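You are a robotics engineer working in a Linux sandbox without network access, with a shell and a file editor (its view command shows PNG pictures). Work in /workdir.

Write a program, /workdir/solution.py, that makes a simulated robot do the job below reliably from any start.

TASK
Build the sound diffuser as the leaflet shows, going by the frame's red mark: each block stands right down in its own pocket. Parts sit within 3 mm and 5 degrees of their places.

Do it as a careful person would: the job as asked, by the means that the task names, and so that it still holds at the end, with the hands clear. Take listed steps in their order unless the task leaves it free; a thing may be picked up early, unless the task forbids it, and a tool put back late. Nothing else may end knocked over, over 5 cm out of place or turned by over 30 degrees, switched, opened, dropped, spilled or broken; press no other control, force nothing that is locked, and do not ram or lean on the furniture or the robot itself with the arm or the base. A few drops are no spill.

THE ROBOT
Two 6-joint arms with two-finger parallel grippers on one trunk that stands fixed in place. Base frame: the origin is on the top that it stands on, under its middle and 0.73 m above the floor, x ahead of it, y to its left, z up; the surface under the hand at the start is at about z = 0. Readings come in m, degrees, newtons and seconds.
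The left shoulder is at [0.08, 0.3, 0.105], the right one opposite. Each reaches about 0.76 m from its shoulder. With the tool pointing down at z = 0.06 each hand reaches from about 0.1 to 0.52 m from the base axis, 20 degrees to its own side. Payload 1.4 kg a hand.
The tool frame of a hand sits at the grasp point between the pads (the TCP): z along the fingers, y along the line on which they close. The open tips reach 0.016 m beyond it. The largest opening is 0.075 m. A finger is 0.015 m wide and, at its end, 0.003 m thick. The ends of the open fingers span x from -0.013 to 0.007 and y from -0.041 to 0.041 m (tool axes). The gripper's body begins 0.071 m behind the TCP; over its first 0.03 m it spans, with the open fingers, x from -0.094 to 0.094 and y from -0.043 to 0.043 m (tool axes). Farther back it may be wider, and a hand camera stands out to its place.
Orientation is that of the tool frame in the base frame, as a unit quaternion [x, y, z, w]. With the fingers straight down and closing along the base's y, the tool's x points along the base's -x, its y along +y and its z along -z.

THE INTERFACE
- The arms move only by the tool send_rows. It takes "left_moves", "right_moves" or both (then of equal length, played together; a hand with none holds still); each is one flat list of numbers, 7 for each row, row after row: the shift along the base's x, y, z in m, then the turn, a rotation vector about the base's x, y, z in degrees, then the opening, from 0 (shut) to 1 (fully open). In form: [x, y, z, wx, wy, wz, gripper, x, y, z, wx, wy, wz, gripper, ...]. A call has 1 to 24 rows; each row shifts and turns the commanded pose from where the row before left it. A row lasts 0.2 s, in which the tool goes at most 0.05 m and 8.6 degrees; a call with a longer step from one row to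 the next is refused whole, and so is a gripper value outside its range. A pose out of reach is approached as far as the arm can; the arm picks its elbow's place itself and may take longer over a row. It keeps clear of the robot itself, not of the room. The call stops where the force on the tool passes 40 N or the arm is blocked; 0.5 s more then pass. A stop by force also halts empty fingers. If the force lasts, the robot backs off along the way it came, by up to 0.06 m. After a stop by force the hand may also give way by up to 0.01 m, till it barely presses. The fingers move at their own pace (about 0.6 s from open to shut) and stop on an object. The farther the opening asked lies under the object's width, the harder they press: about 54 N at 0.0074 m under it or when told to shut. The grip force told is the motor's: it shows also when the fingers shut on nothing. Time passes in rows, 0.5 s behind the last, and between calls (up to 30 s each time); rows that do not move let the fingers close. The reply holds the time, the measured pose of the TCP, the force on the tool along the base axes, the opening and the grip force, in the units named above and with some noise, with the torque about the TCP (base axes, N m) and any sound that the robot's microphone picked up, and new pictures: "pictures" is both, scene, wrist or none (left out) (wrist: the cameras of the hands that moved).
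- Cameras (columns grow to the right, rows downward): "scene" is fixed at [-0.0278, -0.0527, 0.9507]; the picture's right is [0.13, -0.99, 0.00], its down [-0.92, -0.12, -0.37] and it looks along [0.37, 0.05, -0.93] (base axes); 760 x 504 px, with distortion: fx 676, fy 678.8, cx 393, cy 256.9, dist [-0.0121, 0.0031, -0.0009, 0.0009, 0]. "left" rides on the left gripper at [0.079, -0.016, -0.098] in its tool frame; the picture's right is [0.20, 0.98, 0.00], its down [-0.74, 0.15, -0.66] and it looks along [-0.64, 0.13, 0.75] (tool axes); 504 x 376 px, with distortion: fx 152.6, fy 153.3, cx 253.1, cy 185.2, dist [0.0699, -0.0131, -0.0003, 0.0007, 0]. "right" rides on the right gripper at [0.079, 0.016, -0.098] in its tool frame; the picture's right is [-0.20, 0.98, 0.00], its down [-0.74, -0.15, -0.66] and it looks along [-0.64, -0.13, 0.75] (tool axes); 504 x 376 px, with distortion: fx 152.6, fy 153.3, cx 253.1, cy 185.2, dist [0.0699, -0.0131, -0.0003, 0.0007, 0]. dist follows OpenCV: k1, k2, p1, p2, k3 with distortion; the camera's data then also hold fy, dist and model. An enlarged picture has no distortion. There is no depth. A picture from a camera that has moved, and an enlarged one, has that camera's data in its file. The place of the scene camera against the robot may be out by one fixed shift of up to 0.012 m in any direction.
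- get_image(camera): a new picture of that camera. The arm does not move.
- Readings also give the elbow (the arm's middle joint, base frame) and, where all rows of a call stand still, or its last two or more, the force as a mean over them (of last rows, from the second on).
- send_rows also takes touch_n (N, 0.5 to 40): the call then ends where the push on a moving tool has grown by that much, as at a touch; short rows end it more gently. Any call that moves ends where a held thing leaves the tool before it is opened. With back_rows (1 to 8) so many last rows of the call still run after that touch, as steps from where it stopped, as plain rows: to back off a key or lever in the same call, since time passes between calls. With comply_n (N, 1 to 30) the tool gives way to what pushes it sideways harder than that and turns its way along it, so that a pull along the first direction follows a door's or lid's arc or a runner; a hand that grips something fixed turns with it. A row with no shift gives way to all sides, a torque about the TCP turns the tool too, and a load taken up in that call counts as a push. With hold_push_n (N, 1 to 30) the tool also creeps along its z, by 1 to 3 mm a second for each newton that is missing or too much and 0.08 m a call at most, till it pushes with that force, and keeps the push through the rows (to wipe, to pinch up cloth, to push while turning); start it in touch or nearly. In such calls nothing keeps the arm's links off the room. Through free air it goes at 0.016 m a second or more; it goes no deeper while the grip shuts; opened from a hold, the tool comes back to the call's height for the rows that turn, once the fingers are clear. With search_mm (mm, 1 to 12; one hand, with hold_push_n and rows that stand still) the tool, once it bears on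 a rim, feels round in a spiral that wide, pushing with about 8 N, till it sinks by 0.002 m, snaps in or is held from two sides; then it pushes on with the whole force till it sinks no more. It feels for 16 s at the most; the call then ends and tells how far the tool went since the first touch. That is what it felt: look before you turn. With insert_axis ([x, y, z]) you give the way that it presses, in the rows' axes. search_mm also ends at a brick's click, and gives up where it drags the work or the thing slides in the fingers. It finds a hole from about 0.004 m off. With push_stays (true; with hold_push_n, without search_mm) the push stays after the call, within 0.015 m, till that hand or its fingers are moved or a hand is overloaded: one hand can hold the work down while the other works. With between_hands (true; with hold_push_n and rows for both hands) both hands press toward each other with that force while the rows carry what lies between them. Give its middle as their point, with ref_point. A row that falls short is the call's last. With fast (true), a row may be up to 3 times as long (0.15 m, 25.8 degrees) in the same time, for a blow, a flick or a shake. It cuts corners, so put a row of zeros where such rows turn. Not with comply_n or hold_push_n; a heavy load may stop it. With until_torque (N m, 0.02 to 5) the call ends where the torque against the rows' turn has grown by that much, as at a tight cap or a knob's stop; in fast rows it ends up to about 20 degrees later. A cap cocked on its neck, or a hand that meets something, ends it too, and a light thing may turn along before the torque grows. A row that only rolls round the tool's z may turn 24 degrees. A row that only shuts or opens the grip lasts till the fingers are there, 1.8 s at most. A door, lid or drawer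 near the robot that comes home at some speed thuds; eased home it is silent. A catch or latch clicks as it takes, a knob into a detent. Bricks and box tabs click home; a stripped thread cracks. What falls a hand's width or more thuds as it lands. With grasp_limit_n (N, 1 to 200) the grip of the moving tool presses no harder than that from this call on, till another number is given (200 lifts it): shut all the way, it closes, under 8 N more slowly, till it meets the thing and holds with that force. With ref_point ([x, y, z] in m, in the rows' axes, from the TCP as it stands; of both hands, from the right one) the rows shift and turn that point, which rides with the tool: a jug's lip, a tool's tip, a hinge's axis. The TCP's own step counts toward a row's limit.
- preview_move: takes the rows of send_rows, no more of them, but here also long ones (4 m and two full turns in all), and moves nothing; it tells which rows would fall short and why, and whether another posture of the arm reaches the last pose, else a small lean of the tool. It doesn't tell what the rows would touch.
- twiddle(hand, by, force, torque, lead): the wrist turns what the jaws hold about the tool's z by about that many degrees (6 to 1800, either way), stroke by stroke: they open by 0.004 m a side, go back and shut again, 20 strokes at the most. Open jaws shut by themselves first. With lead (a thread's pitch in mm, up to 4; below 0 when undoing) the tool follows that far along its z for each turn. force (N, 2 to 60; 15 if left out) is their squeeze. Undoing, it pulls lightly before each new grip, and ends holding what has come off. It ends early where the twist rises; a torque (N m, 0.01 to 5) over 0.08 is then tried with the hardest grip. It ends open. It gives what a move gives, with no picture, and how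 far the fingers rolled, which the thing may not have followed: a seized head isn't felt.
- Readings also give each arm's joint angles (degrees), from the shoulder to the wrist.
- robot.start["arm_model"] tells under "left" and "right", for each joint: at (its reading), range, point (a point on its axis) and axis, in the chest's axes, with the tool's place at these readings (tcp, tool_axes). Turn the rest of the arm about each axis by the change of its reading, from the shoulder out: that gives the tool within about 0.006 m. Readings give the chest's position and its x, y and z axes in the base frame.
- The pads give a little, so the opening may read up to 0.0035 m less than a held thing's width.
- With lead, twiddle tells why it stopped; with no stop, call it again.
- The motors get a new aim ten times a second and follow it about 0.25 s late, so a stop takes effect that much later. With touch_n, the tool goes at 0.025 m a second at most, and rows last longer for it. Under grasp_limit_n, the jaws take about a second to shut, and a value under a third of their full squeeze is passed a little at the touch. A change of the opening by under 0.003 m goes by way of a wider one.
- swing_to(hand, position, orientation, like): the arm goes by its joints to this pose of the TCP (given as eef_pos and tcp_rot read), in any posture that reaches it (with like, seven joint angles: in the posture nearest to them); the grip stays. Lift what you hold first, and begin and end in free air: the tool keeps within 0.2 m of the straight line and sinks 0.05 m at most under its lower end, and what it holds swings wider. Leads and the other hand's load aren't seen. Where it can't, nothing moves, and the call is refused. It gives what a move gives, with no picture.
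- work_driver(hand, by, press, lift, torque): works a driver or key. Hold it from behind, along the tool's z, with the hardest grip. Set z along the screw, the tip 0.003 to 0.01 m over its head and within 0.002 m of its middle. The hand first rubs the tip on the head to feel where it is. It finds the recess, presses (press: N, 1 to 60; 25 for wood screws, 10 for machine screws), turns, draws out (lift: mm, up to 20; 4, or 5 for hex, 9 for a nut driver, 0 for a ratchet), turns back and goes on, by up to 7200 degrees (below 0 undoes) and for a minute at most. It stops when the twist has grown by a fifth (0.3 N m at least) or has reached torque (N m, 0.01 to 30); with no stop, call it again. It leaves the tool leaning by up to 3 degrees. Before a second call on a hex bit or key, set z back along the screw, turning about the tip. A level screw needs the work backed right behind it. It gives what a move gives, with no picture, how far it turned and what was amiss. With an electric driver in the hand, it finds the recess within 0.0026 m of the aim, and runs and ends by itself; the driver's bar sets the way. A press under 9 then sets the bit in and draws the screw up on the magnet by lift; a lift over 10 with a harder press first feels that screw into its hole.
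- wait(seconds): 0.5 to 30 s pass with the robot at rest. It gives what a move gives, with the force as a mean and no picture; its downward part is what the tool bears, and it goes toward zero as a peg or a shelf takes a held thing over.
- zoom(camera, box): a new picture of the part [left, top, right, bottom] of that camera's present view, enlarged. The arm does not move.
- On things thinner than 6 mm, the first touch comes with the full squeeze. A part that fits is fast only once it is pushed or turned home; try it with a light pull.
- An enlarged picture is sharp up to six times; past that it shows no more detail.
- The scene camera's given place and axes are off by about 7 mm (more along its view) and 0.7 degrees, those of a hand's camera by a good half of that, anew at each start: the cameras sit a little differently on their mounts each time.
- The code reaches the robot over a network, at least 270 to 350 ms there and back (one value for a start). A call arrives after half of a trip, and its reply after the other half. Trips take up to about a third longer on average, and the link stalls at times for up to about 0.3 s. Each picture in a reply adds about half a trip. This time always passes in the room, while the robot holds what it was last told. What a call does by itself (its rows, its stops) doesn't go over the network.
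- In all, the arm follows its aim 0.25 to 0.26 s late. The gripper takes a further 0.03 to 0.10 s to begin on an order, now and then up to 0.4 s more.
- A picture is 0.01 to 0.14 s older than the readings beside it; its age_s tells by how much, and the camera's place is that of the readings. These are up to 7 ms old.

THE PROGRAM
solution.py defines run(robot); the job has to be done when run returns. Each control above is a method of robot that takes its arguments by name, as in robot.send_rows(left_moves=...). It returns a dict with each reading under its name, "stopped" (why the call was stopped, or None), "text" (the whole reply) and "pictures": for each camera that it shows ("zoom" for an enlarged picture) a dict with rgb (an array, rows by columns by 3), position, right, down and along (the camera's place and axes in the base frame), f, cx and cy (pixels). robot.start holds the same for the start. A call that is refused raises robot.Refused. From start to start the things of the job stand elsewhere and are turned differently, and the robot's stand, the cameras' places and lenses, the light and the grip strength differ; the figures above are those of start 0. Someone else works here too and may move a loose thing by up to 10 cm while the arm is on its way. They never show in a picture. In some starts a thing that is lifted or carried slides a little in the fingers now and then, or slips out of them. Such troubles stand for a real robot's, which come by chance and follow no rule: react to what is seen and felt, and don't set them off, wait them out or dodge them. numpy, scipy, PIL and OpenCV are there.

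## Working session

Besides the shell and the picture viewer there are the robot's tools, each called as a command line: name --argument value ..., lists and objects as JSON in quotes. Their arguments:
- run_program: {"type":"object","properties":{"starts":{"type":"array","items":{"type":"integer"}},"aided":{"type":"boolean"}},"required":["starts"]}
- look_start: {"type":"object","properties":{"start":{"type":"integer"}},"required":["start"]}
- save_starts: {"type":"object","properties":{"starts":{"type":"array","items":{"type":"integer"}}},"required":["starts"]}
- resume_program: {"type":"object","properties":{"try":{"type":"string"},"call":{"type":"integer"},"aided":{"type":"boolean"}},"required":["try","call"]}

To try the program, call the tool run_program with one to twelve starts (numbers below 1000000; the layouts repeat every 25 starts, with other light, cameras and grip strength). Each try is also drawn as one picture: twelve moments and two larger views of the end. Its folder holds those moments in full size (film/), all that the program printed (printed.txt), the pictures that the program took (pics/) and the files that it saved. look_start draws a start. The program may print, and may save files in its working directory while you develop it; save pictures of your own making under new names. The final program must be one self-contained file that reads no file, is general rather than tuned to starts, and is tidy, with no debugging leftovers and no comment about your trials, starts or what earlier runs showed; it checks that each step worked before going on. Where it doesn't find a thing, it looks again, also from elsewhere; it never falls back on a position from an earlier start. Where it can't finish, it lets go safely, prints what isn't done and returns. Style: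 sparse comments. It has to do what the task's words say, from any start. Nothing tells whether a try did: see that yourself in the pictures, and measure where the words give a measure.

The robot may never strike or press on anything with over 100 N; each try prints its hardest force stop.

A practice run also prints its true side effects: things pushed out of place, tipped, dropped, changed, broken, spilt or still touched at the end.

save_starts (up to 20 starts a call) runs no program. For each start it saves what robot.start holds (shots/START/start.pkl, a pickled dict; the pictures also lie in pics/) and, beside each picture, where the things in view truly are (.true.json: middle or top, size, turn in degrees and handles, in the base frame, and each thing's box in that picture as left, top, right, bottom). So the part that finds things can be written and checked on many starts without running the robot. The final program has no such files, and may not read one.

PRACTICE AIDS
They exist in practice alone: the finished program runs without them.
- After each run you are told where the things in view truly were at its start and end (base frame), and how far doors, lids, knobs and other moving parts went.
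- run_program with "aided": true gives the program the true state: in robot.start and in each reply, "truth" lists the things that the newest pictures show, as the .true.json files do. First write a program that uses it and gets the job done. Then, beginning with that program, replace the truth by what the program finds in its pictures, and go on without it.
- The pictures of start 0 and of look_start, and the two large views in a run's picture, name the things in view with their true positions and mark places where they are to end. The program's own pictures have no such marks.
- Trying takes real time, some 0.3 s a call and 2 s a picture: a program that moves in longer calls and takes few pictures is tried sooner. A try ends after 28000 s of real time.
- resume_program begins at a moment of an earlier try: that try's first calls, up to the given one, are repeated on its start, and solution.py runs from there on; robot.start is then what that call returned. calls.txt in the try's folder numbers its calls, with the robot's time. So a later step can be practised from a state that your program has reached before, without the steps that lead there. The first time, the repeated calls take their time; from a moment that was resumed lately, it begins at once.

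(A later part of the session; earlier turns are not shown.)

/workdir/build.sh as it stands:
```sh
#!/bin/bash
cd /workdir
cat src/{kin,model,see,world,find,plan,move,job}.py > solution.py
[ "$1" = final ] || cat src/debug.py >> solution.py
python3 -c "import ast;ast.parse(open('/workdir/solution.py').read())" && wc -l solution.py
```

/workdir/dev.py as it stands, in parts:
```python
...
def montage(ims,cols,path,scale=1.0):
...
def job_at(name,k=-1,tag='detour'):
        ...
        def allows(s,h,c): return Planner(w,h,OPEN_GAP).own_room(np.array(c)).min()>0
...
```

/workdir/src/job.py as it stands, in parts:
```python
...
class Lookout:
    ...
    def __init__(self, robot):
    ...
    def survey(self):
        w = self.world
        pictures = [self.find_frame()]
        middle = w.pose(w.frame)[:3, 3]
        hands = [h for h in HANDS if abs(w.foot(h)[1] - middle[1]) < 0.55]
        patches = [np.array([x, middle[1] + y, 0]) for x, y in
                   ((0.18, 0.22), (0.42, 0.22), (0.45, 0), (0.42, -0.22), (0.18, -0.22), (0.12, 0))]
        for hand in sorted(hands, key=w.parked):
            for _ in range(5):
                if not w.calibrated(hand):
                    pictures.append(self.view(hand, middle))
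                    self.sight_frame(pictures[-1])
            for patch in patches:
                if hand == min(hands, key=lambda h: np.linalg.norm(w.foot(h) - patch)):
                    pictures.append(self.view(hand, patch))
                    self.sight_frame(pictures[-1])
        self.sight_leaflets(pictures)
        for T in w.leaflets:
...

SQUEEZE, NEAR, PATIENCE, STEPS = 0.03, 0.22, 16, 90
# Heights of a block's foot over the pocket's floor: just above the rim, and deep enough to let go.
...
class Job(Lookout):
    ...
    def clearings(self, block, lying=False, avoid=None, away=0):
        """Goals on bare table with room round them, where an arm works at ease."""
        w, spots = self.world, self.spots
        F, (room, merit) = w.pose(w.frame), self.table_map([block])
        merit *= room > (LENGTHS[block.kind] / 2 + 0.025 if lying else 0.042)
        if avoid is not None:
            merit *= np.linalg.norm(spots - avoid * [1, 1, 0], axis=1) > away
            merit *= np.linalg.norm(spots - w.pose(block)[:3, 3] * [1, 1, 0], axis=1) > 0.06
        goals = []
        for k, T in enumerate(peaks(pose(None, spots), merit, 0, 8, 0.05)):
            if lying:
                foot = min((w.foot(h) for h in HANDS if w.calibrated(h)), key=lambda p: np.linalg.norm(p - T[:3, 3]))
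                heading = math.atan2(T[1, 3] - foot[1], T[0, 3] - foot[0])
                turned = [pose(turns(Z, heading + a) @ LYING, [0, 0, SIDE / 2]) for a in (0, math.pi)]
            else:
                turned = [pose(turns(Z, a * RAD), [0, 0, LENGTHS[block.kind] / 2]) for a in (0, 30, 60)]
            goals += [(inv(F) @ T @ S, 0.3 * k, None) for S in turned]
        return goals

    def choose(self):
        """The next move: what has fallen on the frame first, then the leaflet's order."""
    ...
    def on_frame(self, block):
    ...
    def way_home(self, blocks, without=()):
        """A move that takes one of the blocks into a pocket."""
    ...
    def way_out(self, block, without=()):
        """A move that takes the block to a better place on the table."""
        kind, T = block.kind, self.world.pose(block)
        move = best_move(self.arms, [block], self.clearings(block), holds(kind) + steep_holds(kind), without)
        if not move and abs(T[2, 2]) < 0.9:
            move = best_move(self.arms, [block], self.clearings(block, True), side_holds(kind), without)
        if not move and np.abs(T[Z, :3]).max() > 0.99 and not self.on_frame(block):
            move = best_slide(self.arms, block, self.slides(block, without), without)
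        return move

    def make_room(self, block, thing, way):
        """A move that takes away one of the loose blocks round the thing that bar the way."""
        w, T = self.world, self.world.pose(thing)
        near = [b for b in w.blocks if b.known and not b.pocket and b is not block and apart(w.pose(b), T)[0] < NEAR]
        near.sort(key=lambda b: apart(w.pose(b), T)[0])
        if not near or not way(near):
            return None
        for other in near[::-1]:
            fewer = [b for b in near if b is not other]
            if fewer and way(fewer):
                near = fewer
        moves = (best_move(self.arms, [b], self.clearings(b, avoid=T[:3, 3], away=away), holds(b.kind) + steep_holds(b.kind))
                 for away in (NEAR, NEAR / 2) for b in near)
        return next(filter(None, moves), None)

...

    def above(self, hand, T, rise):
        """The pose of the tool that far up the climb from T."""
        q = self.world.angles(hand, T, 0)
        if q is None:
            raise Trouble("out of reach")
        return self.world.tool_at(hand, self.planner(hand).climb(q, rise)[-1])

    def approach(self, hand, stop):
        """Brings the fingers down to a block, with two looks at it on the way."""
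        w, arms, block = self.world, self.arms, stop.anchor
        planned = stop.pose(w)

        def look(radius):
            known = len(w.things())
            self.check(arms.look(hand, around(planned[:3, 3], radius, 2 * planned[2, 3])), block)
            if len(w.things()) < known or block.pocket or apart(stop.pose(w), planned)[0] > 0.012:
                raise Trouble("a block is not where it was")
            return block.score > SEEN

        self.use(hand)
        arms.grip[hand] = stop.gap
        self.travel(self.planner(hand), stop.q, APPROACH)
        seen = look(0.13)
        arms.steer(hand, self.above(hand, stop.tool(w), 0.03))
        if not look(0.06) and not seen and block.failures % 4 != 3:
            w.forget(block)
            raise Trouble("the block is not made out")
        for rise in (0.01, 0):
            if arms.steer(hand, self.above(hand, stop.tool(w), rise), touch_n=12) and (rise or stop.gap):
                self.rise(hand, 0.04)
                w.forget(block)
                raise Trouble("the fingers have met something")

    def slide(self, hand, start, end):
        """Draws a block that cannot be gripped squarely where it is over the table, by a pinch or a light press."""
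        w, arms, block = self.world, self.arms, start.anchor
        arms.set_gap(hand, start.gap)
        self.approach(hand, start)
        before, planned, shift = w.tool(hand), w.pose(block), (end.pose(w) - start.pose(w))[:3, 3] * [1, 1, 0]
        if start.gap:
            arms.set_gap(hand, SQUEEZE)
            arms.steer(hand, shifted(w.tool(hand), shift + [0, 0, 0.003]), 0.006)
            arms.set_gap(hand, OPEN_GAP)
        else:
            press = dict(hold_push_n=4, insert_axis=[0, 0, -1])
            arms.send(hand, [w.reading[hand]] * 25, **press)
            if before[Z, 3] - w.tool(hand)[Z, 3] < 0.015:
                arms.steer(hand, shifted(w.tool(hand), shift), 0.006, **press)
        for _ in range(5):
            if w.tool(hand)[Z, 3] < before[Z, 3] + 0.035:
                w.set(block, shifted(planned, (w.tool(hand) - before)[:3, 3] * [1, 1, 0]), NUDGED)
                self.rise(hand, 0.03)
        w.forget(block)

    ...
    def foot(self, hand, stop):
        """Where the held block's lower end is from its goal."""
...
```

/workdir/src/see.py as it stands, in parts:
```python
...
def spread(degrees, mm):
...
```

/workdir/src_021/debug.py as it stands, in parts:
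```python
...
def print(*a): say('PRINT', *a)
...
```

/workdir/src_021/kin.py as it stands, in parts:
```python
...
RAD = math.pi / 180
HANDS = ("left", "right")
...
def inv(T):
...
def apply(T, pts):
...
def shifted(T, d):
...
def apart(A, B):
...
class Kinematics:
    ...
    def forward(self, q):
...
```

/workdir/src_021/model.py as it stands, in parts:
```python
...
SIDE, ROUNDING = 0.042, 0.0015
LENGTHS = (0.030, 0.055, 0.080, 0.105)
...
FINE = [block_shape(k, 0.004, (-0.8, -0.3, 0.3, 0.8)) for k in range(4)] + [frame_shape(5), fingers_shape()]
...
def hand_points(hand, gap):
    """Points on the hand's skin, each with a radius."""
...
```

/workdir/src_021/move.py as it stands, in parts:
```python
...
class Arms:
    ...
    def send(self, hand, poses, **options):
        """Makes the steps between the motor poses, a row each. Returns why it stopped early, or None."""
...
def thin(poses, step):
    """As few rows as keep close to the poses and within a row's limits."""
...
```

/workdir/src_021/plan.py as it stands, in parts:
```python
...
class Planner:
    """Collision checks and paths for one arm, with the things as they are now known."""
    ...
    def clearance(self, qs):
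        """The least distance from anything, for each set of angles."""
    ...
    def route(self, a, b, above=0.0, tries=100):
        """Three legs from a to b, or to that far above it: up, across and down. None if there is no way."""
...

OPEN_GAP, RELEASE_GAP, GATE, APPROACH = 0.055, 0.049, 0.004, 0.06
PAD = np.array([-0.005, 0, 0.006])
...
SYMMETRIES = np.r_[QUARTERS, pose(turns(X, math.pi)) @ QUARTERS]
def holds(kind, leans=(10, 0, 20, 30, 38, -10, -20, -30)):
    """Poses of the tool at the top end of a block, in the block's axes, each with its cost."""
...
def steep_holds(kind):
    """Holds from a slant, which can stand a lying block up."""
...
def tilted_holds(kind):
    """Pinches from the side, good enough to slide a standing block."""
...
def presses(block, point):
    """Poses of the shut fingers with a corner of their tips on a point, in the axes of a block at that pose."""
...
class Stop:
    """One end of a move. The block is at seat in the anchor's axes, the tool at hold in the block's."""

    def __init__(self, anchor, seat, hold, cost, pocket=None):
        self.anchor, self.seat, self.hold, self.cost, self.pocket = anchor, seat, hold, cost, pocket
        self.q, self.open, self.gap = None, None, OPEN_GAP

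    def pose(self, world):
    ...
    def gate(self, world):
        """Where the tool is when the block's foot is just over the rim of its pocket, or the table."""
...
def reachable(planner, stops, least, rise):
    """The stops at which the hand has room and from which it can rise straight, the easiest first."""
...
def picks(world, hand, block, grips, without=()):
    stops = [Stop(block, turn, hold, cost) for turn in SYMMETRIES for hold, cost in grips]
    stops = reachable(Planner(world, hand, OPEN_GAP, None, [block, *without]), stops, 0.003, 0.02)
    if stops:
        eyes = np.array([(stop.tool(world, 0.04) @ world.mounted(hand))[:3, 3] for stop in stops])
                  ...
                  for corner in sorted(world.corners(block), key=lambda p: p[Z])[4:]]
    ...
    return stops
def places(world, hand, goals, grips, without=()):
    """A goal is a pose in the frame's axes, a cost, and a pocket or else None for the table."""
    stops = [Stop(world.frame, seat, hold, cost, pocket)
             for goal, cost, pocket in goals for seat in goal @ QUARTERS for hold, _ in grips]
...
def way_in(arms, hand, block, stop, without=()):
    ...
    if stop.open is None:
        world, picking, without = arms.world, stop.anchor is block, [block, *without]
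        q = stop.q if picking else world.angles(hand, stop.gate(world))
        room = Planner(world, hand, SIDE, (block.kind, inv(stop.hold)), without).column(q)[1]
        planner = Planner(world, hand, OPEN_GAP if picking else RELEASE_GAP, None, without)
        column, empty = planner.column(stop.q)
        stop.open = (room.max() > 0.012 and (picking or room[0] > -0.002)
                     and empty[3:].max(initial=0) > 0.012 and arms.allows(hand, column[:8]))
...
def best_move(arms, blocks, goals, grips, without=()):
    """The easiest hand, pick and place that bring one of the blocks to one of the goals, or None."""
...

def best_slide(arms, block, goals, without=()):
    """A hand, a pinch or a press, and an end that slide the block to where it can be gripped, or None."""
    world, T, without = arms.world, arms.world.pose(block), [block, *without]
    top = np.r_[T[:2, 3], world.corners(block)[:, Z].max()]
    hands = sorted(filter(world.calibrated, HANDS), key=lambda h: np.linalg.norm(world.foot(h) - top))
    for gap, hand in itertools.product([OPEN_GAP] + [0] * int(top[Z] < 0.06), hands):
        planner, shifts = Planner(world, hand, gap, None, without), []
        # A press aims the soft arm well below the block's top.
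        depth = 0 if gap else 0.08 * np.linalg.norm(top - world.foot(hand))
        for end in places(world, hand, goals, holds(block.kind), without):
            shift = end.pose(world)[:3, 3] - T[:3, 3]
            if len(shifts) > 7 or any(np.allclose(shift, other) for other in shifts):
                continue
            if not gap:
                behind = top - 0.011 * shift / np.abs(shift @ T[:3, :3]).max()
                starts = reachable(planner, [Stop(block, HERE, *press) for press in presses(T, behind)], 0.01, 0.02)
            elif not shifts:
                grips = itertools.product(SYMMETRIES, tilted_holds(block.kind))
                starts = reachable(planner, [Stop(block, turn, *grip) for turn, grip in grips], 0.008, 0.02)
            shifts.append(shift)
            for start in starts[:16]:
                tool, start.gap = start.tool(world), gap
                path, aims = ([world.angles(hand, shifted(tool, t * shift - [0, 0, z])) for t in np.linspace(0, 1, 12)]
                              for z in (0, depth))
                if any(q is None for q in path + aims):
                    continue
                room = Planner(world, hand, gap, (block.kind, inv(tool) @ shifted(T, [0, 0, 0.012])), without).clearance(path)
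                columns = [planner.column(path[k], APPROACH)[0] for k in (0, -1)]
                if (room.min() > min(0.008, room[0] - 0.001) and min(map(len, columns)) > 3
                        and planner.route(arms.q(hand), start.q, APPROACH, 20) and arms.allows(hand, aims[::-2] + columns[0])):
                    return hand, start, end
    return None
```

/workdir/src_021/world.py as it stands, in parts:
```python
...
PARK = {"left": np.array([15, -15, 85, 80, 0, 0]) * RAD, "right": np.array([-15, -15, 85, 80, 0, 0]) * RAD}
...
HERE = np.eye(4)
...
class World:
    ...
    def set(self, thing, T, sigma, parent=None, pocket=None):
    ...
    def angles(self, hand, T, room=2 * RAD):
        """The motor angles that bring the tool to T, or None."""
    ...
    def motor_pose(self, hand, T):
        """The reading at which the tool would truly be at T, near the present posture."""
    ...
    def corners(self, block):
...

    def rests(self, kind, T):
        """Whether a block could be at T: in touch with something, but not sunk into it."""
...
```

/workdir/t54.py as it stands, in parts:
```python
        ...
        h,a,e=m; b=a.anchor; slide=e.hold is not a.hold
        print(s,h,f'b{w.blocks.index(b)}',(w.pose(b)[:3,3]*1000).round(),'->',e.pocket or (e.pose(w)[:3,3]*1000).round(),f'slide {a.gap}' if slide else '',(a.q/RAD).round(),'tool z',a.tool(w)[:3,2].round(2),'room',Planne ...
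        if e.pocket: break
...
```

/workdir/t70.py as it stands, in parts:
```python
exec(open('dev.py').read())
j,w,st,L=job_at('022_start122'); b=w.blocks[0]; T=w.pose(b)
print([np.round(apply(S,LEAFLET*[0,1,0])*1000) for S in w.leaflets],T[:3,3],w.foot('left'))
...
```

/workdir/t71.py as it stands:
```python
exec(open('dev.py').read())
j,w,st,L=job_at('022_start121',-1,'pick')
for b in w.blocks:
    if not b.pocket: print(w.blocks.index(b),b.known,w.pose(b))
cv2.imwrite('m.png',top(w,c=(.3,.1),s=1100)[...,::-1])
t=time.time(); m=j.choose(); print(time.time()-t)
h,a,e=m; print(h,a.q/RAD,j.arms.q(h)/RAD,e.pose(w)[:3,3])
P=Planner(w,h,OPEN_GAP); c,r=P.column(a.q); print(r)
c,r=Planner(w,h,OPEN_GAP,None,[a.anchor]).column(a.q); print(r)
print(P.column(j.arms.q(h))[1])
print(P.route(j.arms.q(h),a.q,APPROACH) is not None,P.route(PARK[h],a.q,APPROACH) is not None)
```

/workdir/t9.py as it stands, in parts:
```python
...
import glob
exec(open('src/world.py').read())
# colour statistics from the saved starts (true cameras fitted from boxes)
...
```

View /workdir/m.png

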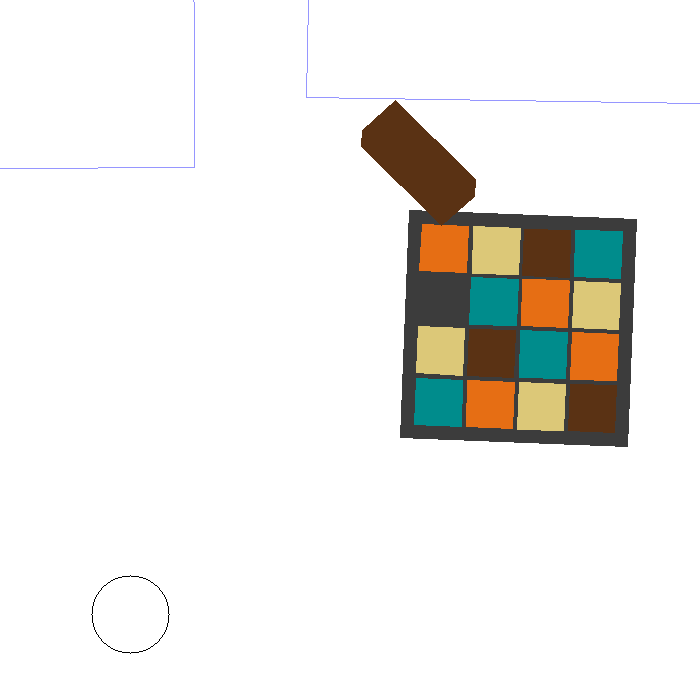

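```bash
cd /workdir && cp -r src src_022 && python3 - <<'E'
import re
p=open('src/plan.py').read()
p=p.replace('''OPEN_GAP, RELEASE_GAP, GATE, APPROACH = 0.055, 0.049, 0.004, 0.06''','''WIDE_GAP, OPEN_GAP, RELEASE_GAP, GATE, APPROACH = 0.068, 0.055, 0.049, 0.004, 0.06''')
p=p.replace('''    def __init__(self, anchor, seat, hold, cost, pocket=None):
        self.anchor, self.seat, self.hold, self.cost, self.pocket = anchor, seat, hold, cost, pocket
        self.q, self.open, self.gap = None, None, OPEN_GAP
''','''    def __init__(self, anchor, seat, hold, cost, gap, pocket=None):
        self.anchor, self.seat, self.hold, self.cost, self.gap, self.pocket = anchor, seat, hold, cost, gap, pocket
        self.q = self.open = None
''')
p=p.replace('''    stops = [Stop(block, turn, hold, cost) for turn in SYMMETRIES for hold, cost in grips]
    stops = reachable(Planner(world, hand, OPEN_GAP, None, [block, *without]), stops, 0.003, 0.02)
''','''    stops = []
    for gap in [OPEN_GAP] if world.level(block) else [WIDE_GAP, OPEN_GAP]:
        every = [Stop(block, turn, hold, cost, gap) for turn in SYMMETRIES for hold, cost in grips]
        stops += reachable(Planner(world, hand, gap, None, [block, *without]), every, 0.003, 0.02)
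''')
p=p.replace('''Stop(world.frame, seat, hold, cost, pocket)''','''Stop(world.frame, seat, hold, cost, RELEASE_GAP, pocket)''')
p=p.replace('''        world, picking, without = arms.world, stop.anchor is block, [block, *without]
        q = stop.q if picking else world.angles(hand, stop.gate(world))
        room = Planner(world, hand, SIDE, (block.kind, inv(stop.hold)), without).column(q)[1]
        planner = Planner(world, hand, OPEN_GAP if picking else RELEASE_GAP, None, without)
        column, empty = planner.column(stop.q)
''','''        world, picking, lifted = arms.world, stop.anchor is block, [block, *without]
        q = stop.q if picking else world.angles(hand, stop.gate(world))
        room = Planner(world, hand, SIDE, (block.kind, inv(stop.hold)), lifted).column(q)[1]
        column, empty = Planner(world, hand, stop.gap, None, without if picking else lifted).column(stop.q)
''')
old=p[p.index('def best_slide'):]
new='''def best_slide(arms, block, goals, without=()):
    """A hand, a pinch or a press, and an end that slide the block to where it can be gripped, or None."""
    world, T, without = arms.world, arms.world.pose(block), [block, *without]
    top = np.r_[T[:2, 3], world.corners(block)[:, Z].max()]
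    hands = sorted(filter(world.calibrated, HANDS), key=lambda h: np.linalg.norm(world.foot(h) - top))
    # A pressing hand that slips off sinks to the table: for it, the other blocks count as that much taller.
    taller = [(shifted(world.pose(b), [0, 0, top[Z]]), FINE[b.kind].bounds + [[-0.005], [0.005]])
              for b in world.blocks if b.known and b not in without]
    for gap, hand in itertools.product([OPEN_GAP] + [0] * int(top[Z] < 0.06), hands):
        planner, shifts = Planner(world, hand, gap, None, without), []
        planner.boxes += [] if gap else taller
        # A press aims the soft arm well below the block's top; at long reach the fingertips then drift outward.
        outward = (top - world.foot(hand)) * [1, 1, 0]
        depth = 0 if gap else 0.08 * np.linalg.norm(outward)
        spot = top - 0.012 * outward * (np.linalg.norm(outward) > 0.42)
        for end in places(world, hand, goals, holds(block.kind), without):
            shift = end.pose(world)[:3, 3] - T[:3, 3]
            if len(shifts) > 7 or any(np.allclose(shift, other) for other in shifts):
                continue
            if not gap:
                behind = spot - 0.44 * (top[Z] - LENGTHS[0]) * shift / np.abs(shift @ T[:3, :3]).max()
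                starts = reachable(planner, [Stop(block, HERE, *press, 0) for press in presses(T, behind)], 0.01, 0.02)
            elif not shifts:
                grips = itertools.product(SYMMETRIES, tilted_holds(block.kind))
                starts = reachable(planner, [Stop(block, turn, *grip, gap) for turn, grip in grips], 0.008, 0.02)
            shifts.append(shift)
            for start in starts[:16]:
                tool = start.tool(world)
                path, aims = ([world.angles(hand, shifted(tool, t * shift - [0, 0, z])) for t in np.linspace(0, 1, 12)]
                              for z in (0, depth))
                if any(q is None for q in path + aims):
                    continue
                room = Planner(world, hand, gap, (block.kind, inv(tool) @ shifted(T, [0, 0, 0.012])), without).clearance(path)
                columns = [planner.column(path[k], APPROACH)[0] for k in (0, -1)]
                if (room.min() > min(0.008, room[0] - 0.001) and planner.clearance(path).min() > 0.007
                        and min(map(len, columns)) > 3 and planner.route(arms.q(hand), start.q, APPROACH, 20)
                        and arms.allows(hand, aims[::-2] + columns[0])):
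                    return hand, start, end
    return None
'''
p=p.replace(old,new)
open('src/plan.py','w').write(p)

s=open('src/world.py').read()
s=s.replace('''    def rests(self, kind, T):''','''    def level(self, block):
        return np.abs(self.pose(block)[Z, :3]).max() > 0.99

    def rests(self, kind, T):''')
open('src/world.py','w').write(s)

j=open('src/job.py').read()
j=j.replace('''        if not move and np.abs(T[Z, :3]).max() > 0.99 and not self.on_frame(block):''','''        if not move and self.world.level(block) and not self.on_frame(block):''')
j=j.replace('''            merit *= np.linalg.norm(spots - avoid * [1, 1, 0], axis=1) > away
''','''            merit *= KDTree(avoid * [1, 1, 0]).query(spots)[0] > away
''')
old=j[j.index('    def make_room'):j.index('    def above')]
new='''    def make_room(self, block, way):
        """A move that takes away one of the loose blocks that bar the block's way."""
        w = self.world
        others = [b for b in w.blocks if b.known and not b.pocket and b is not block]
        move = others and way(others)
        if not move:
            return None
        for other in sorted(others, key=lambda b: -apart(w.pose(b), w.pose(block))[0]):
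            fewer = [b for b in others if b is not other]
            easier = fewer and way(fewer)
            if easier:
                others, move = fewer, easier
        hand, start, end = move
        tools = start.tool(w), end.pose(w) @ start.hold, end.tool(w)
        swept = np.vstack([apply(T, hand_points(hand, OPEN_GAP)[:, :3]) for T in tools])
        moves = (best_move(self.arms, [b], self.clearings(b, False, swept, away), holds(b.kind) + steep_holds(b.kind))
                 for away in (0.11, 0.07, 0.04) for b in others)
        return next(filter(None, moves), None)

    def detour(self, blocks):
        """A move on the table that makes way for a move into a pocket."""
        for block in sorted(blocks, key=lambda b: b.failures):
            move = block.failures > 1 and self.make_room(block, lambda others: self.way_home([block], others))
            move = move or self.way_out(block) or self.make_room(block, lambda others: self.way_out(block, others))
            if move:
                block.failures += 1
                return move
        return None

'''
j=j.replace(old,new)
j=j.replace('''SQUEEZE, NEAR, PATIENCE, STEPS = 0.03, 0.22, 16, 90''','''SQUEEZE, PATIENCE, STEPS = 0.03, 16, 90''')
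old=j[j.index('            press = dict('):j.index('        for _ in range(5):\n            if w.tool(hand)[Z, 3] < before')]
new='''            press = dict(hold_push_n=4, insert_axis=[0, 0, -1])
            arms.send(hand, [w.reading[hand]] * 25, **press)
            motor = w.reading[hand]
            rows = thin([motor, w.motor_pose(hand, shifted(w.tool(hand), shift))], 0.006)
            for k in range(0, len(rows) - 1, 6):
                if before[Z, 3] - w.tool(hand)[Z, 3] > 0.015 or arms.send(hand, rows[k:k + 7], **press):
                    break
'''.replace('''            motor = w.reading[hand]
            rows = thin([motor, ''','''            rows = thin([w.reading[hand], ''')
j=j.replace(old,new)
open('src/job.py','w').write(j)
E
python3 t71.py; python3 t54.py; cat > t72.py <<'E'
exec(open('dev.py').read())
ims=[]
for name in ('022_start122','022_start121','022_start111','022_start114','021_start82','022_start109','022_start106','020_start59'):
    j,w,st,L=job_at(name,0)
    for h in HANDS: w.reading[h]=w.kin[h].forward(PARK[h])
    for k in range(9):
        t=time.time(); m=j.choose()
        if not m: print(name,'none',round(time.time()-t)); break
        h,a,e=m; b=a.anchor; slide=e.hold is not a.hold
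        print(name,h,f'b{w.blocks.index(b)}',(w.pose(b)[:3,3]*1000).round(),'->',e.pocket or (e.pose(w)[:3,3]*1000).round(),f'slide {a.gap}' if slide else '',(a.q/RAD).round(),'tool z',a.tool(w)[:3,2].round(2),'room',Planner(w,h,a.gap,None,[b]).clearance([a.q]).round(3),round(time.time()-t,1),'s')
        if e.pocket: break
        w.set(b,e.pose(w),spread(1,1))
    im=top(w,c=(.3,w.pose(w.frame)[1,3]),s=620,n=520); cv2.putText(im,name,(5,20),0,.7,(0,0,0),2); ims.append(im)
montage(ims,4,'m.png',.75)
E
python3 t72.py
```

```text
15 True [[-0.355 -0.639  0.682  0.47 ]
 [ 0.012  0.727  0.687  0.038]
 [-0.935  0.252 -0.251  0.038]
 [ 0.     0.     0.     1.   ]]
0.296093225479126
right [ 34.764  56.367  42.653  57.196 -16.932  -0.083] [42.278 -4.017 92.789 82.345  5.292 43.593] [ 0.13  -0.01   0.021]
[0.006 0.004]
[0.008 0.008 0.008 0.011 0.014 0.019 0.024 0.03  0.036 0.043 0.05  0.056 0.062 0.069 0.157 0.159 0.162 0.164 0.165 0.167 0.168]
[0.048 0.058 0.147 0.148 0.149 0.151 0.152 0.154 0.155 0.156 0.157 0.159 0.16  0.161 0.162 0.163 0.164 0.163 0.163 0.164 0.164]
False False
3 left b12 [398. 283.  52.] -> [170.  41.  52.]  [ -2.  15.  92.  63.  -3. -16.] tool z [ 0.17  0.04 -0.98] room [0.035] 6.9 s
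3 left b15 [450. 192.  53.] -> [190. 161.  52.]  [-16.  31.  70.  74.   9.  57.] tool z [ 0.04 -0.17 -0.98] room [0.085] 6.2 s
3 left b0 [553. 278.  15.] -> [450. 261.  15.] slide 0 [-2. 34. 80. 46. 16. 71.] tool z [ 0.33 -0.28 -0.9 ] room [0.015] 0.8 s
3 left b0 [450. 261.  15.] -> (2, 0)  [-4. 39. 73. 68.  0. -9.] tool z [ 0.  0. -1.] room [0.014] 0.1 s
11 left b15 [457.  70.  53.] -> [130. -17.  52.]  [-29.  35.  64.  64.  12.  33.] tool z [ 0.15 -0.31 -0.94] room [0.053] 5.4 s
11 left b0 [566. 194.  15.] -> [450. 163.  15.] slide 0 [-23.  40.  76.  40. -44. -59.] tool z [ 0.53  0.53 -0.66] room [0.013] 0.5 s
11 left b13 [396. 220.  53.] -> [  90. -117.   52.]  [-14.  16.  91.  63.  -2. -14.] tool z [ 0.17  0.   -0.98] room [0.063] 1.8 s
11 left b0 [450. 163.  15.] -> (1, 3)  [-14.  22. 100.  38.  24.  49.] tool z [ 0.19 -0.46 -0.87] room [0.017] 0.1 s
14 left b13 [458. 158.  53.] -> [150.  13.  53.]  [-19.  34.  65.  71.  -0. -12.] tool z [ 0.17 -0.02 -0.98] room [0.016] 6.3 s
14 left b14 [438. 229.  53.] -> [ 90. -87.  53.]  [-10.  25.  79.  67.  -3. -26.] tool z [ 0.17  0.05 -0.98] room [0.048] 6.2 s
14 left b1 [544. 249.  15.] -> [430. 193.  15.] slide 0 [-13.  33.  83.  48.  -4.  93.] tool z [ 0.28  0.05 -0.96] room [0.019] 0.5 s
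14 left b1 [430. 193.  15.] -> (3, 2)  [-15.  36.  78.  66.   2.  -6.] tool z [ 0. -0. -1.] room [0.018] 0.1 s
22 left b12 [377. 232.  52.] -> [150.  15.  52.]  [-12.  11.  98.  63.   4.  15.] tool z [ 0.15 -0.08 -0.98] room [0.024] 5.2 s
22 left b14 [466. 168.  53.] -> [170. -85.  52.]  [-17.  35.  64.  73.  -2. -19.] tool z [ 0.17  0.   -0.98] room [0.065] 5.0 s
22 left b0 [580. 241.  15.] -> [450. 215.  15.] slide 0 [-8. 28. 96. 22.  9. 69.] tool z [ 0.54 -0.23 -0.81] room [0.012] 0.4 s
22 left b0 [450. 215.  15.] -> (0, 1)  [-11.  29.  88.  57.  -6. -45.] tool z [ 0.14  0.1  -0.98] room [0.017] 0.1 s
0 left b5 [162. 287.  28.] -> [230. 304.  28.] slide 0.055 [-66.  -0. 141.  75. -16.  52.] tool z [ 0.01  0.64 -0.77] room [0.012] 5.5 s
0 left b5 [230. 304.  28.] -> (3, 0)  [  3. -23. 139.  60. -10. -59.] tool z [ 0.07  0.16 -0.98] room [0.03] 0.1 s
2 left b5 [140. 280.  28.] -> [170. 240.  28.] slide 0.055 [-19. -28. 142.  68. -11. -29.] tool z [-0.04  0.2  -0.98] room [0.018] 0.7 s
2 left b5 [170. 240.  28.] -> (3, 0)  [-28. -37. 144.  61.  -7. -37.] tool z [ 0.17  0.04 -0.98] room [0.023] 0.1 s
12 left b3 [ 58. -79.  15.] -> [ 90. -44.  15.] slide 0 [-70.  28.  97.  53.  36. -36.] tool z [-0.54 -0.23 -0.81] room [0.014] 5.1 s
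12 right b3 [ 90. -44.  15.] -> (3, 2)  [ 76.   3. 122.  53.  -3.  65.] tool z [-0. -0. -1.] room [0.013] 0.1 s
69 left [154. 304.  28.] -> [190. 263.  28.] slide 0.055 [-0.45 -0.28 -0.85] [0.01  0.002 0.024] [0.014] 0.6 s
62 right [ 152. -294.   28.] -> [ 190. -263.   28.] slide 0.055 [-0.31 -0.29 -0.9 ] [0.009 0.002 0.024] [0.017] 0.5 s
52 left [140. 282.  28.] -> [170. 233.  28.] slide 0.055 [ 0.    0.21 -0.98] [ 0.007 -0.001  0.025] [0.018] 0.7 s
022_start122 left b12 [377. 231.  53.] -> [150.  18.  53.]  [-12.  11.  98.  63.   4.  15.] tool z [ 0.15 -0.08 -0.98] room [0.024] 5.4 s
022_start122 left b13 [466. 168.  52.] -> [170. -82.  52.]  [-17.  35.  64.  73.  -2. -19.] tool z [ 0.17  0.01 -0.99] room [0.065] 5.0 s
022_start122 left b0 [580. 241.  15.] -> [450. 218.  15.] slide 0 [-8. 28. 96. 22.  9. 69.] tool z [ 0.54 -0.23 -0.81] room [0.014] 0.4 s
022_start122 left b0 [450. 218.  15.] -> (0, 1)  [-10.  29.  88.  56.  -6. -45.] tool z [ 0.15  0.1  -0.98] room [0.016] 0.1 s
022_start121 left b13 [454. 163.  53.] -> [130. -30.  52.]  [-18.  32.  68.  73.  -5. -39.] tool z [ 0.17  0.05 -0.98] room [0.031] 9.7 s
022_start121 left b1 [528. 197.  14.] -> [430. 170.  14.] slide 0 [-13.  22. 104.  19.   7.  29.] tool z [ 0.56 -0.26 -0.79] room [0.017] 1.7 s
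022_start121 left b1 [430. 170.  14.] -> (2, 0)  [-19.  28.  90.  54.  -4. -29.] tool z [ 0.17  0.02 -0.98] room [0.016] 0.1 s
022_start111 left b15 [461.  69.  53.] -> [130. -17.  52.]  [-29.  35.  63.  64.  12.  33.] tool z [ 0.15 -0.31 -0.94] room [0.054] 5.4 s
022_start111 left b0 [571. 192.  15.] -> [450. 163.  15.] slide 0 [-23.  41.  75.  41. -44. -60.] tool z [ 0.53  0.53 -0.66] room [0.012] 0.5 s
022_start111 left b12 [401. 219.  53.] -> [  90. -117.   52.]  [-14.  16.  90.  63.  -2. -14.] tool z [ 0.17 -0.   -0.98] room [0.062] 1.9 s
022_start111 left b0 [450. 163.  15.] -> (1, 3)  [-14.  22. 100.  38.  24.  50.] tool z [ 0.18 -0.47 -0.87] room [0.017] 0.1 s
022_start114 left b13 [439. 232.  52.] -> [150.  21.  52.]  [ -9.  24.  80.  67.  -3. -26.] tool z [ 0.17  0.05 -0.98] room [0.012] 6.3 s
022_start114 left b14 [459. 162.  53.] -> [ 90. -59.  52.]  [-19.  34.  65.  71.  -0. -13.] tool z [ 0.17 -0.02 -0.98] room [0.058] 6.4 s
022_start114 left b0 [546. 266.  15.] -> [430. 201.  15.] slide 0 [-8. 34. 80. 51.  7. 83.] tool z [ 0.26 -0.12 -0.96] room [0.014] 0.6 s
022_start114 left b0 [430. 201.  15.] -> (3, 2)  [-14.  36.  79.  66.   2.  -4.] tool z [ 0.  0. -1.] room [0.018] 0.1 s
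021_start82 left b14 [452. 207.  52.] -> [290. 209.  52.]  [-14.  28.  73.  70.   9.  51.] tool z [ 0.06 -0.16 -0.99] room [0.085] 3.7 s
021_start82 left b0 [513. 304.  15.] -> (3, 2)  [-1. 43. 65. 69. 10. 85.] tool z [ 0.01 -0.17 -0.98] room [0.004] 0.1 s
022_start109 left b14 [392. 268.  53.] -> [ 30. 103.  53.]  [-7. 11. 96. 67. 11. 76.] tool z [ 0.03 -0.17 -0.98] room [0.025] 7.1 s
022_start109 left b3 [462. 293.  15.] -> (2, 0)  [ 2. 28. 88. 59. 21. 89.] tool z [ 0.03 -0.34 -0.94] room [0.006] 0.1 s
022_start106 left b14 [440. 175.  53.] -> [170. 189.  52.]  [-18.  31.  70.  75.   9.  41.] tool z [ 0.08 -0.15 -0.98] room [0.059] 8.1 s
022_start106 left b2 [366. 189.  15.] -> (2, 0)  [-21.  25.  96.  63.   2.  25.] tool z [ 0.  0. -1.] room [0.018] 0.1 s
020_start59 left b12 [395. 270.  53.] -> [ 50. 104.  52.]  [-7. 12. 95. 67. 11. 75.] tool z [ 0.03 -0.17 -0.98] room [0.025] 7.4 s
020_start59 left b2 [464. 295.  15.] -> (0, 1)  [ 2. 29. 88. 60. 21. 90.] tool z [ 0.03 -0.34 -0.94] room [0.007] 0.1 s
```

```bash
cd /workdir && sed -i 's/P=Planner(w,h,OPEN_GAP)/print(a.gap); P=Planner(w,h,a.gap)/' t71.py && python3 t71.py | tail -6; grep -B16 -A6 "^PRINT medium block: the fingers" runs/022_start102/log.txt | cut -c1-200; echo; grep -B14 -A14 "^PRINT short block: the block is not made" runs/022_start112/log.txt | cut -c1-200; ./build.sh
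```

```text
right [ 34.764  56.367  42.653  57.196 -16.932  -0.083] [42.278 -4.017 92.789 82.345  5.292 43.593] [ 0.13  -0.01   0.021]
0.068
[0.006 0.008 0.008 0.005 0.009 0.018 0.024 0.03  0.036 0.043 0.05  0.056 0.062 0.069 0.156 0.159 0.162 0.164 0.165 0.167 0.168]
[0.008 0.008 0.008 0.011 0.014 0.019 0.024 0.03  0.036 0.043 0.05  0.056 0.062 0.069 0.157 0.159 0.162 0.164 0.165 0.167 0.168]
[0.049 0.059 0.147 0.148 0.149 0.151 0.152 0.154 0.155 0.156 0.157 0.159 0.16  0.161 0.162 0.163 0.164 0.163 0.163 0.164 0.164]
True True
      see b8 True 0.81/0.84 [2.3, 1.0, 2.2] [0.0, -0.4, -0.0]
  #214 t383 l 11   tcp [237.0, 273.0, 152.0] miss [-1.0, 1.4, -0.5] F [-0.6, 0.1, 0.0] gap 0.0 
  #215 look l f 327 drift [0.3, -0.7, -0.1]
      see frame None [0.0, -0.0, -0.0] [-0.0, -0.0, -0.0]
FOUND 16 faint [] leaflets [[507.0, 85.0], [455.0, 556.0]]
PICK left b4 [164.0, 338.0, 28.0] lean 0 q [-3.0, -40.0, 145.0, 71.0, -1.0, 78.0] cost 3.3 cpu 50
  #219 t395 l 43   tcp [165.0, 344.0, 120.0] miss [1.5, 1.0, 1.9] F [0.1, -1.5, 0.2] gap 0.0551 
  #220 look l f 319 drift [0.3, 0.9, -0.1]
      see frame None [-0.0, 0.0, -0.0] [0.0, -0.0, 0.0]
  #221 t397 l 4   tcp [161.0, 341.0, 88.0] miss [-1.8, -1.5, -0.3] F [1.0, 0.1, 1.2] gap 0.0551 
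  #222 look l f 687 drift [0.3, 0.8, -0.0]
      see frame None [0.0, -0.0, -0.0] [0.0, -0.0, 0.0]
  #223 t399 l 3 {'touch_n': 12} out of reach tcp [163.0, 343.0, 73.0] miss [-0.1, 0.1, 4.7] F [1.9, -0.9, 0.3] gap 0.0551 
  #224 t401 l 6   tcp [164.0, 342.0, 112.0] miss [0.9, -0.6, -1.2] F [-1.0, -0.7, -0.5] gap 0.0551 
FORGET b4 [164.0, 338.0, 28.0]
!! Trouble in pick the fingers have met something
PRINT medium block: the fingers have met something
  #225 t402 l 3   tcp [164.0, 342.0, 112.0] miss [-0.1, 0.0, 0.0] F [0.8, 0.0, -0.5] gap 0.0551 
  #226 t404 l 3   tcp [164.0, 343.0, 121.0] miss [0.1, 1.1, -0.4] F [-0.5, 0.4, -1.1] gap 0.0551 
SEARCH [0.16405907 0.33772753 0.02772731]
  #227 t407 l 12   tcp [241.0, 400.0, 173.0] miss [-2.2, -2.1, -2.5] F [-1.7, -0.4, -1.8] gap 0.0551 
  #228 look l f 377 drift [0.2, -0.5, 0.1]
      see frame None [-0.0, -0.0, -0.0] [0.0, -0.0, -0.0]

  #105 t228 l 7   tcp [208.0, 40.0, 103.0] miss [0.2, -0.4, -1.2] F [0.0, 0.1, 0.1] gap 0.049 
  #106 look l f 330 drift [-0.8, 0.6, -0.5]
      see frame True 0.69/0.91 0.68/0.91 [-0.6, -0.2, 1.2] [-0.2, -0.1, -0.0]
SEATED b0 True [0.2, 0.1, -0.3] [0.0, 0.0]
PICK right b3 [58.0, -81.0, 15.0] lean 20 q [89.0, -21.0, 141.0, 38.0, -8.0, -11.0] cost 5.3 cpu 37
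  #109 t234 l 16   tcp [293.0, 359.0, 277.0] miss [0.4, -0.8, 1.4] F [0.1, -0.3, 0.7] gap 0.049 
  #110 t239 r 24   tcp [61.0, -87.0, 96.0] miss [0.9, 0.3, 2.5] F [0.2, 0.9, 0.4] gap 0.0552 
  #111 look r f 344 drift [0.2, -0.5, -0.3]
      see frame True 0.68/0.84 0.68/0.84 [-0.5, 1.3, 0.0] [0.4, -0.0, 0.0]
  #112 t241 r 4   tcp [59.0, -87.0, 62.0] miss [-1.0, 0.1, -0.6] F [0.1, -0.8, 1.3] gap 0.0552 
  #113 look r f 609 drift [0.3, -0.3, -0.5]
      see frame None [0.0, 0.0, -0.0] [-0.0, -0.0, 0.0]
FORGET b3 [58.0, -81.0, 15.0]
!! Trouble in pick the block is not made out
PRINT short block: the block is not made out
  #114 t243 r 3   tcp [59.0, -86.0, 62.0] miss [-0.2, 0.2, 0.5] F [0.7, 0.4, 1.4] gap 0.0552 
  #115 t245 r 8   tcp [59.0, -87.0, 119.0] miss [0.3, -0.4, -2.6] F [-1.3, -0.2, -0.5] gap 0.0552 
SEARCH [ 0.05818499 -0.08074127  0.0148137 ]
  #116 t251 r 23   tcp [46.0, -66.0, 181.0] miss [0.4, 0.2, 1.4] F [0.1, 0.3, 1.2] gap 0.0552 
  #117 look r f 323 drift [1.3, 0.0, -0.4]
      see frame True 0.73/0.97 0.74/0.97 [-0.4, 1.8, 0.7] [0.0, 0.0, 0.1]
  #118 t255 r 13   tcp [33.0, -172.0, 152.0] miss [-1.0, -0.2, -1.1] F [0.0, 0.2, 0.0] gap 0.0552 
  #119 look r f 388 drift [0.9, -0.7, -0.4]
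      see frame True 0.73/0.87 0.73/0.87 [0.2, 0.8, 0.4] [0.1, -0.1, 0.1]
FOUND 16 faint [] leaflets [[443.0, -34.0], [411.0, 490.0]]
PICK right b3 [58.0, -81.0, 15.0] lean 20 q [89.0, -21.0, 140.0, 38.0, -8.0, -10.0] cost 9.8 cpu 39
  #122 t260 r 12   tcp [58.0, -85.0, 99.0] miss [-1.6, 1.7, 3.1] F [-0.1, 0.3, 0.8] gap 0.0552 
  #123 look r f 350 drift [0.2, -0.5, -0.3]
      see frame True 0.75/0.84 [-0.1, 0.7, -0.2] [0.4, -0.1, -0.0]
2082 solution.py
```

```bash
cd /workdir && sed -i 's/raise Trouble("the fingers have met something")/raise Trouble("the fingers do not get down to the block")/' src/job.py && ./build.sh
```

```text
2082 solution.py
```

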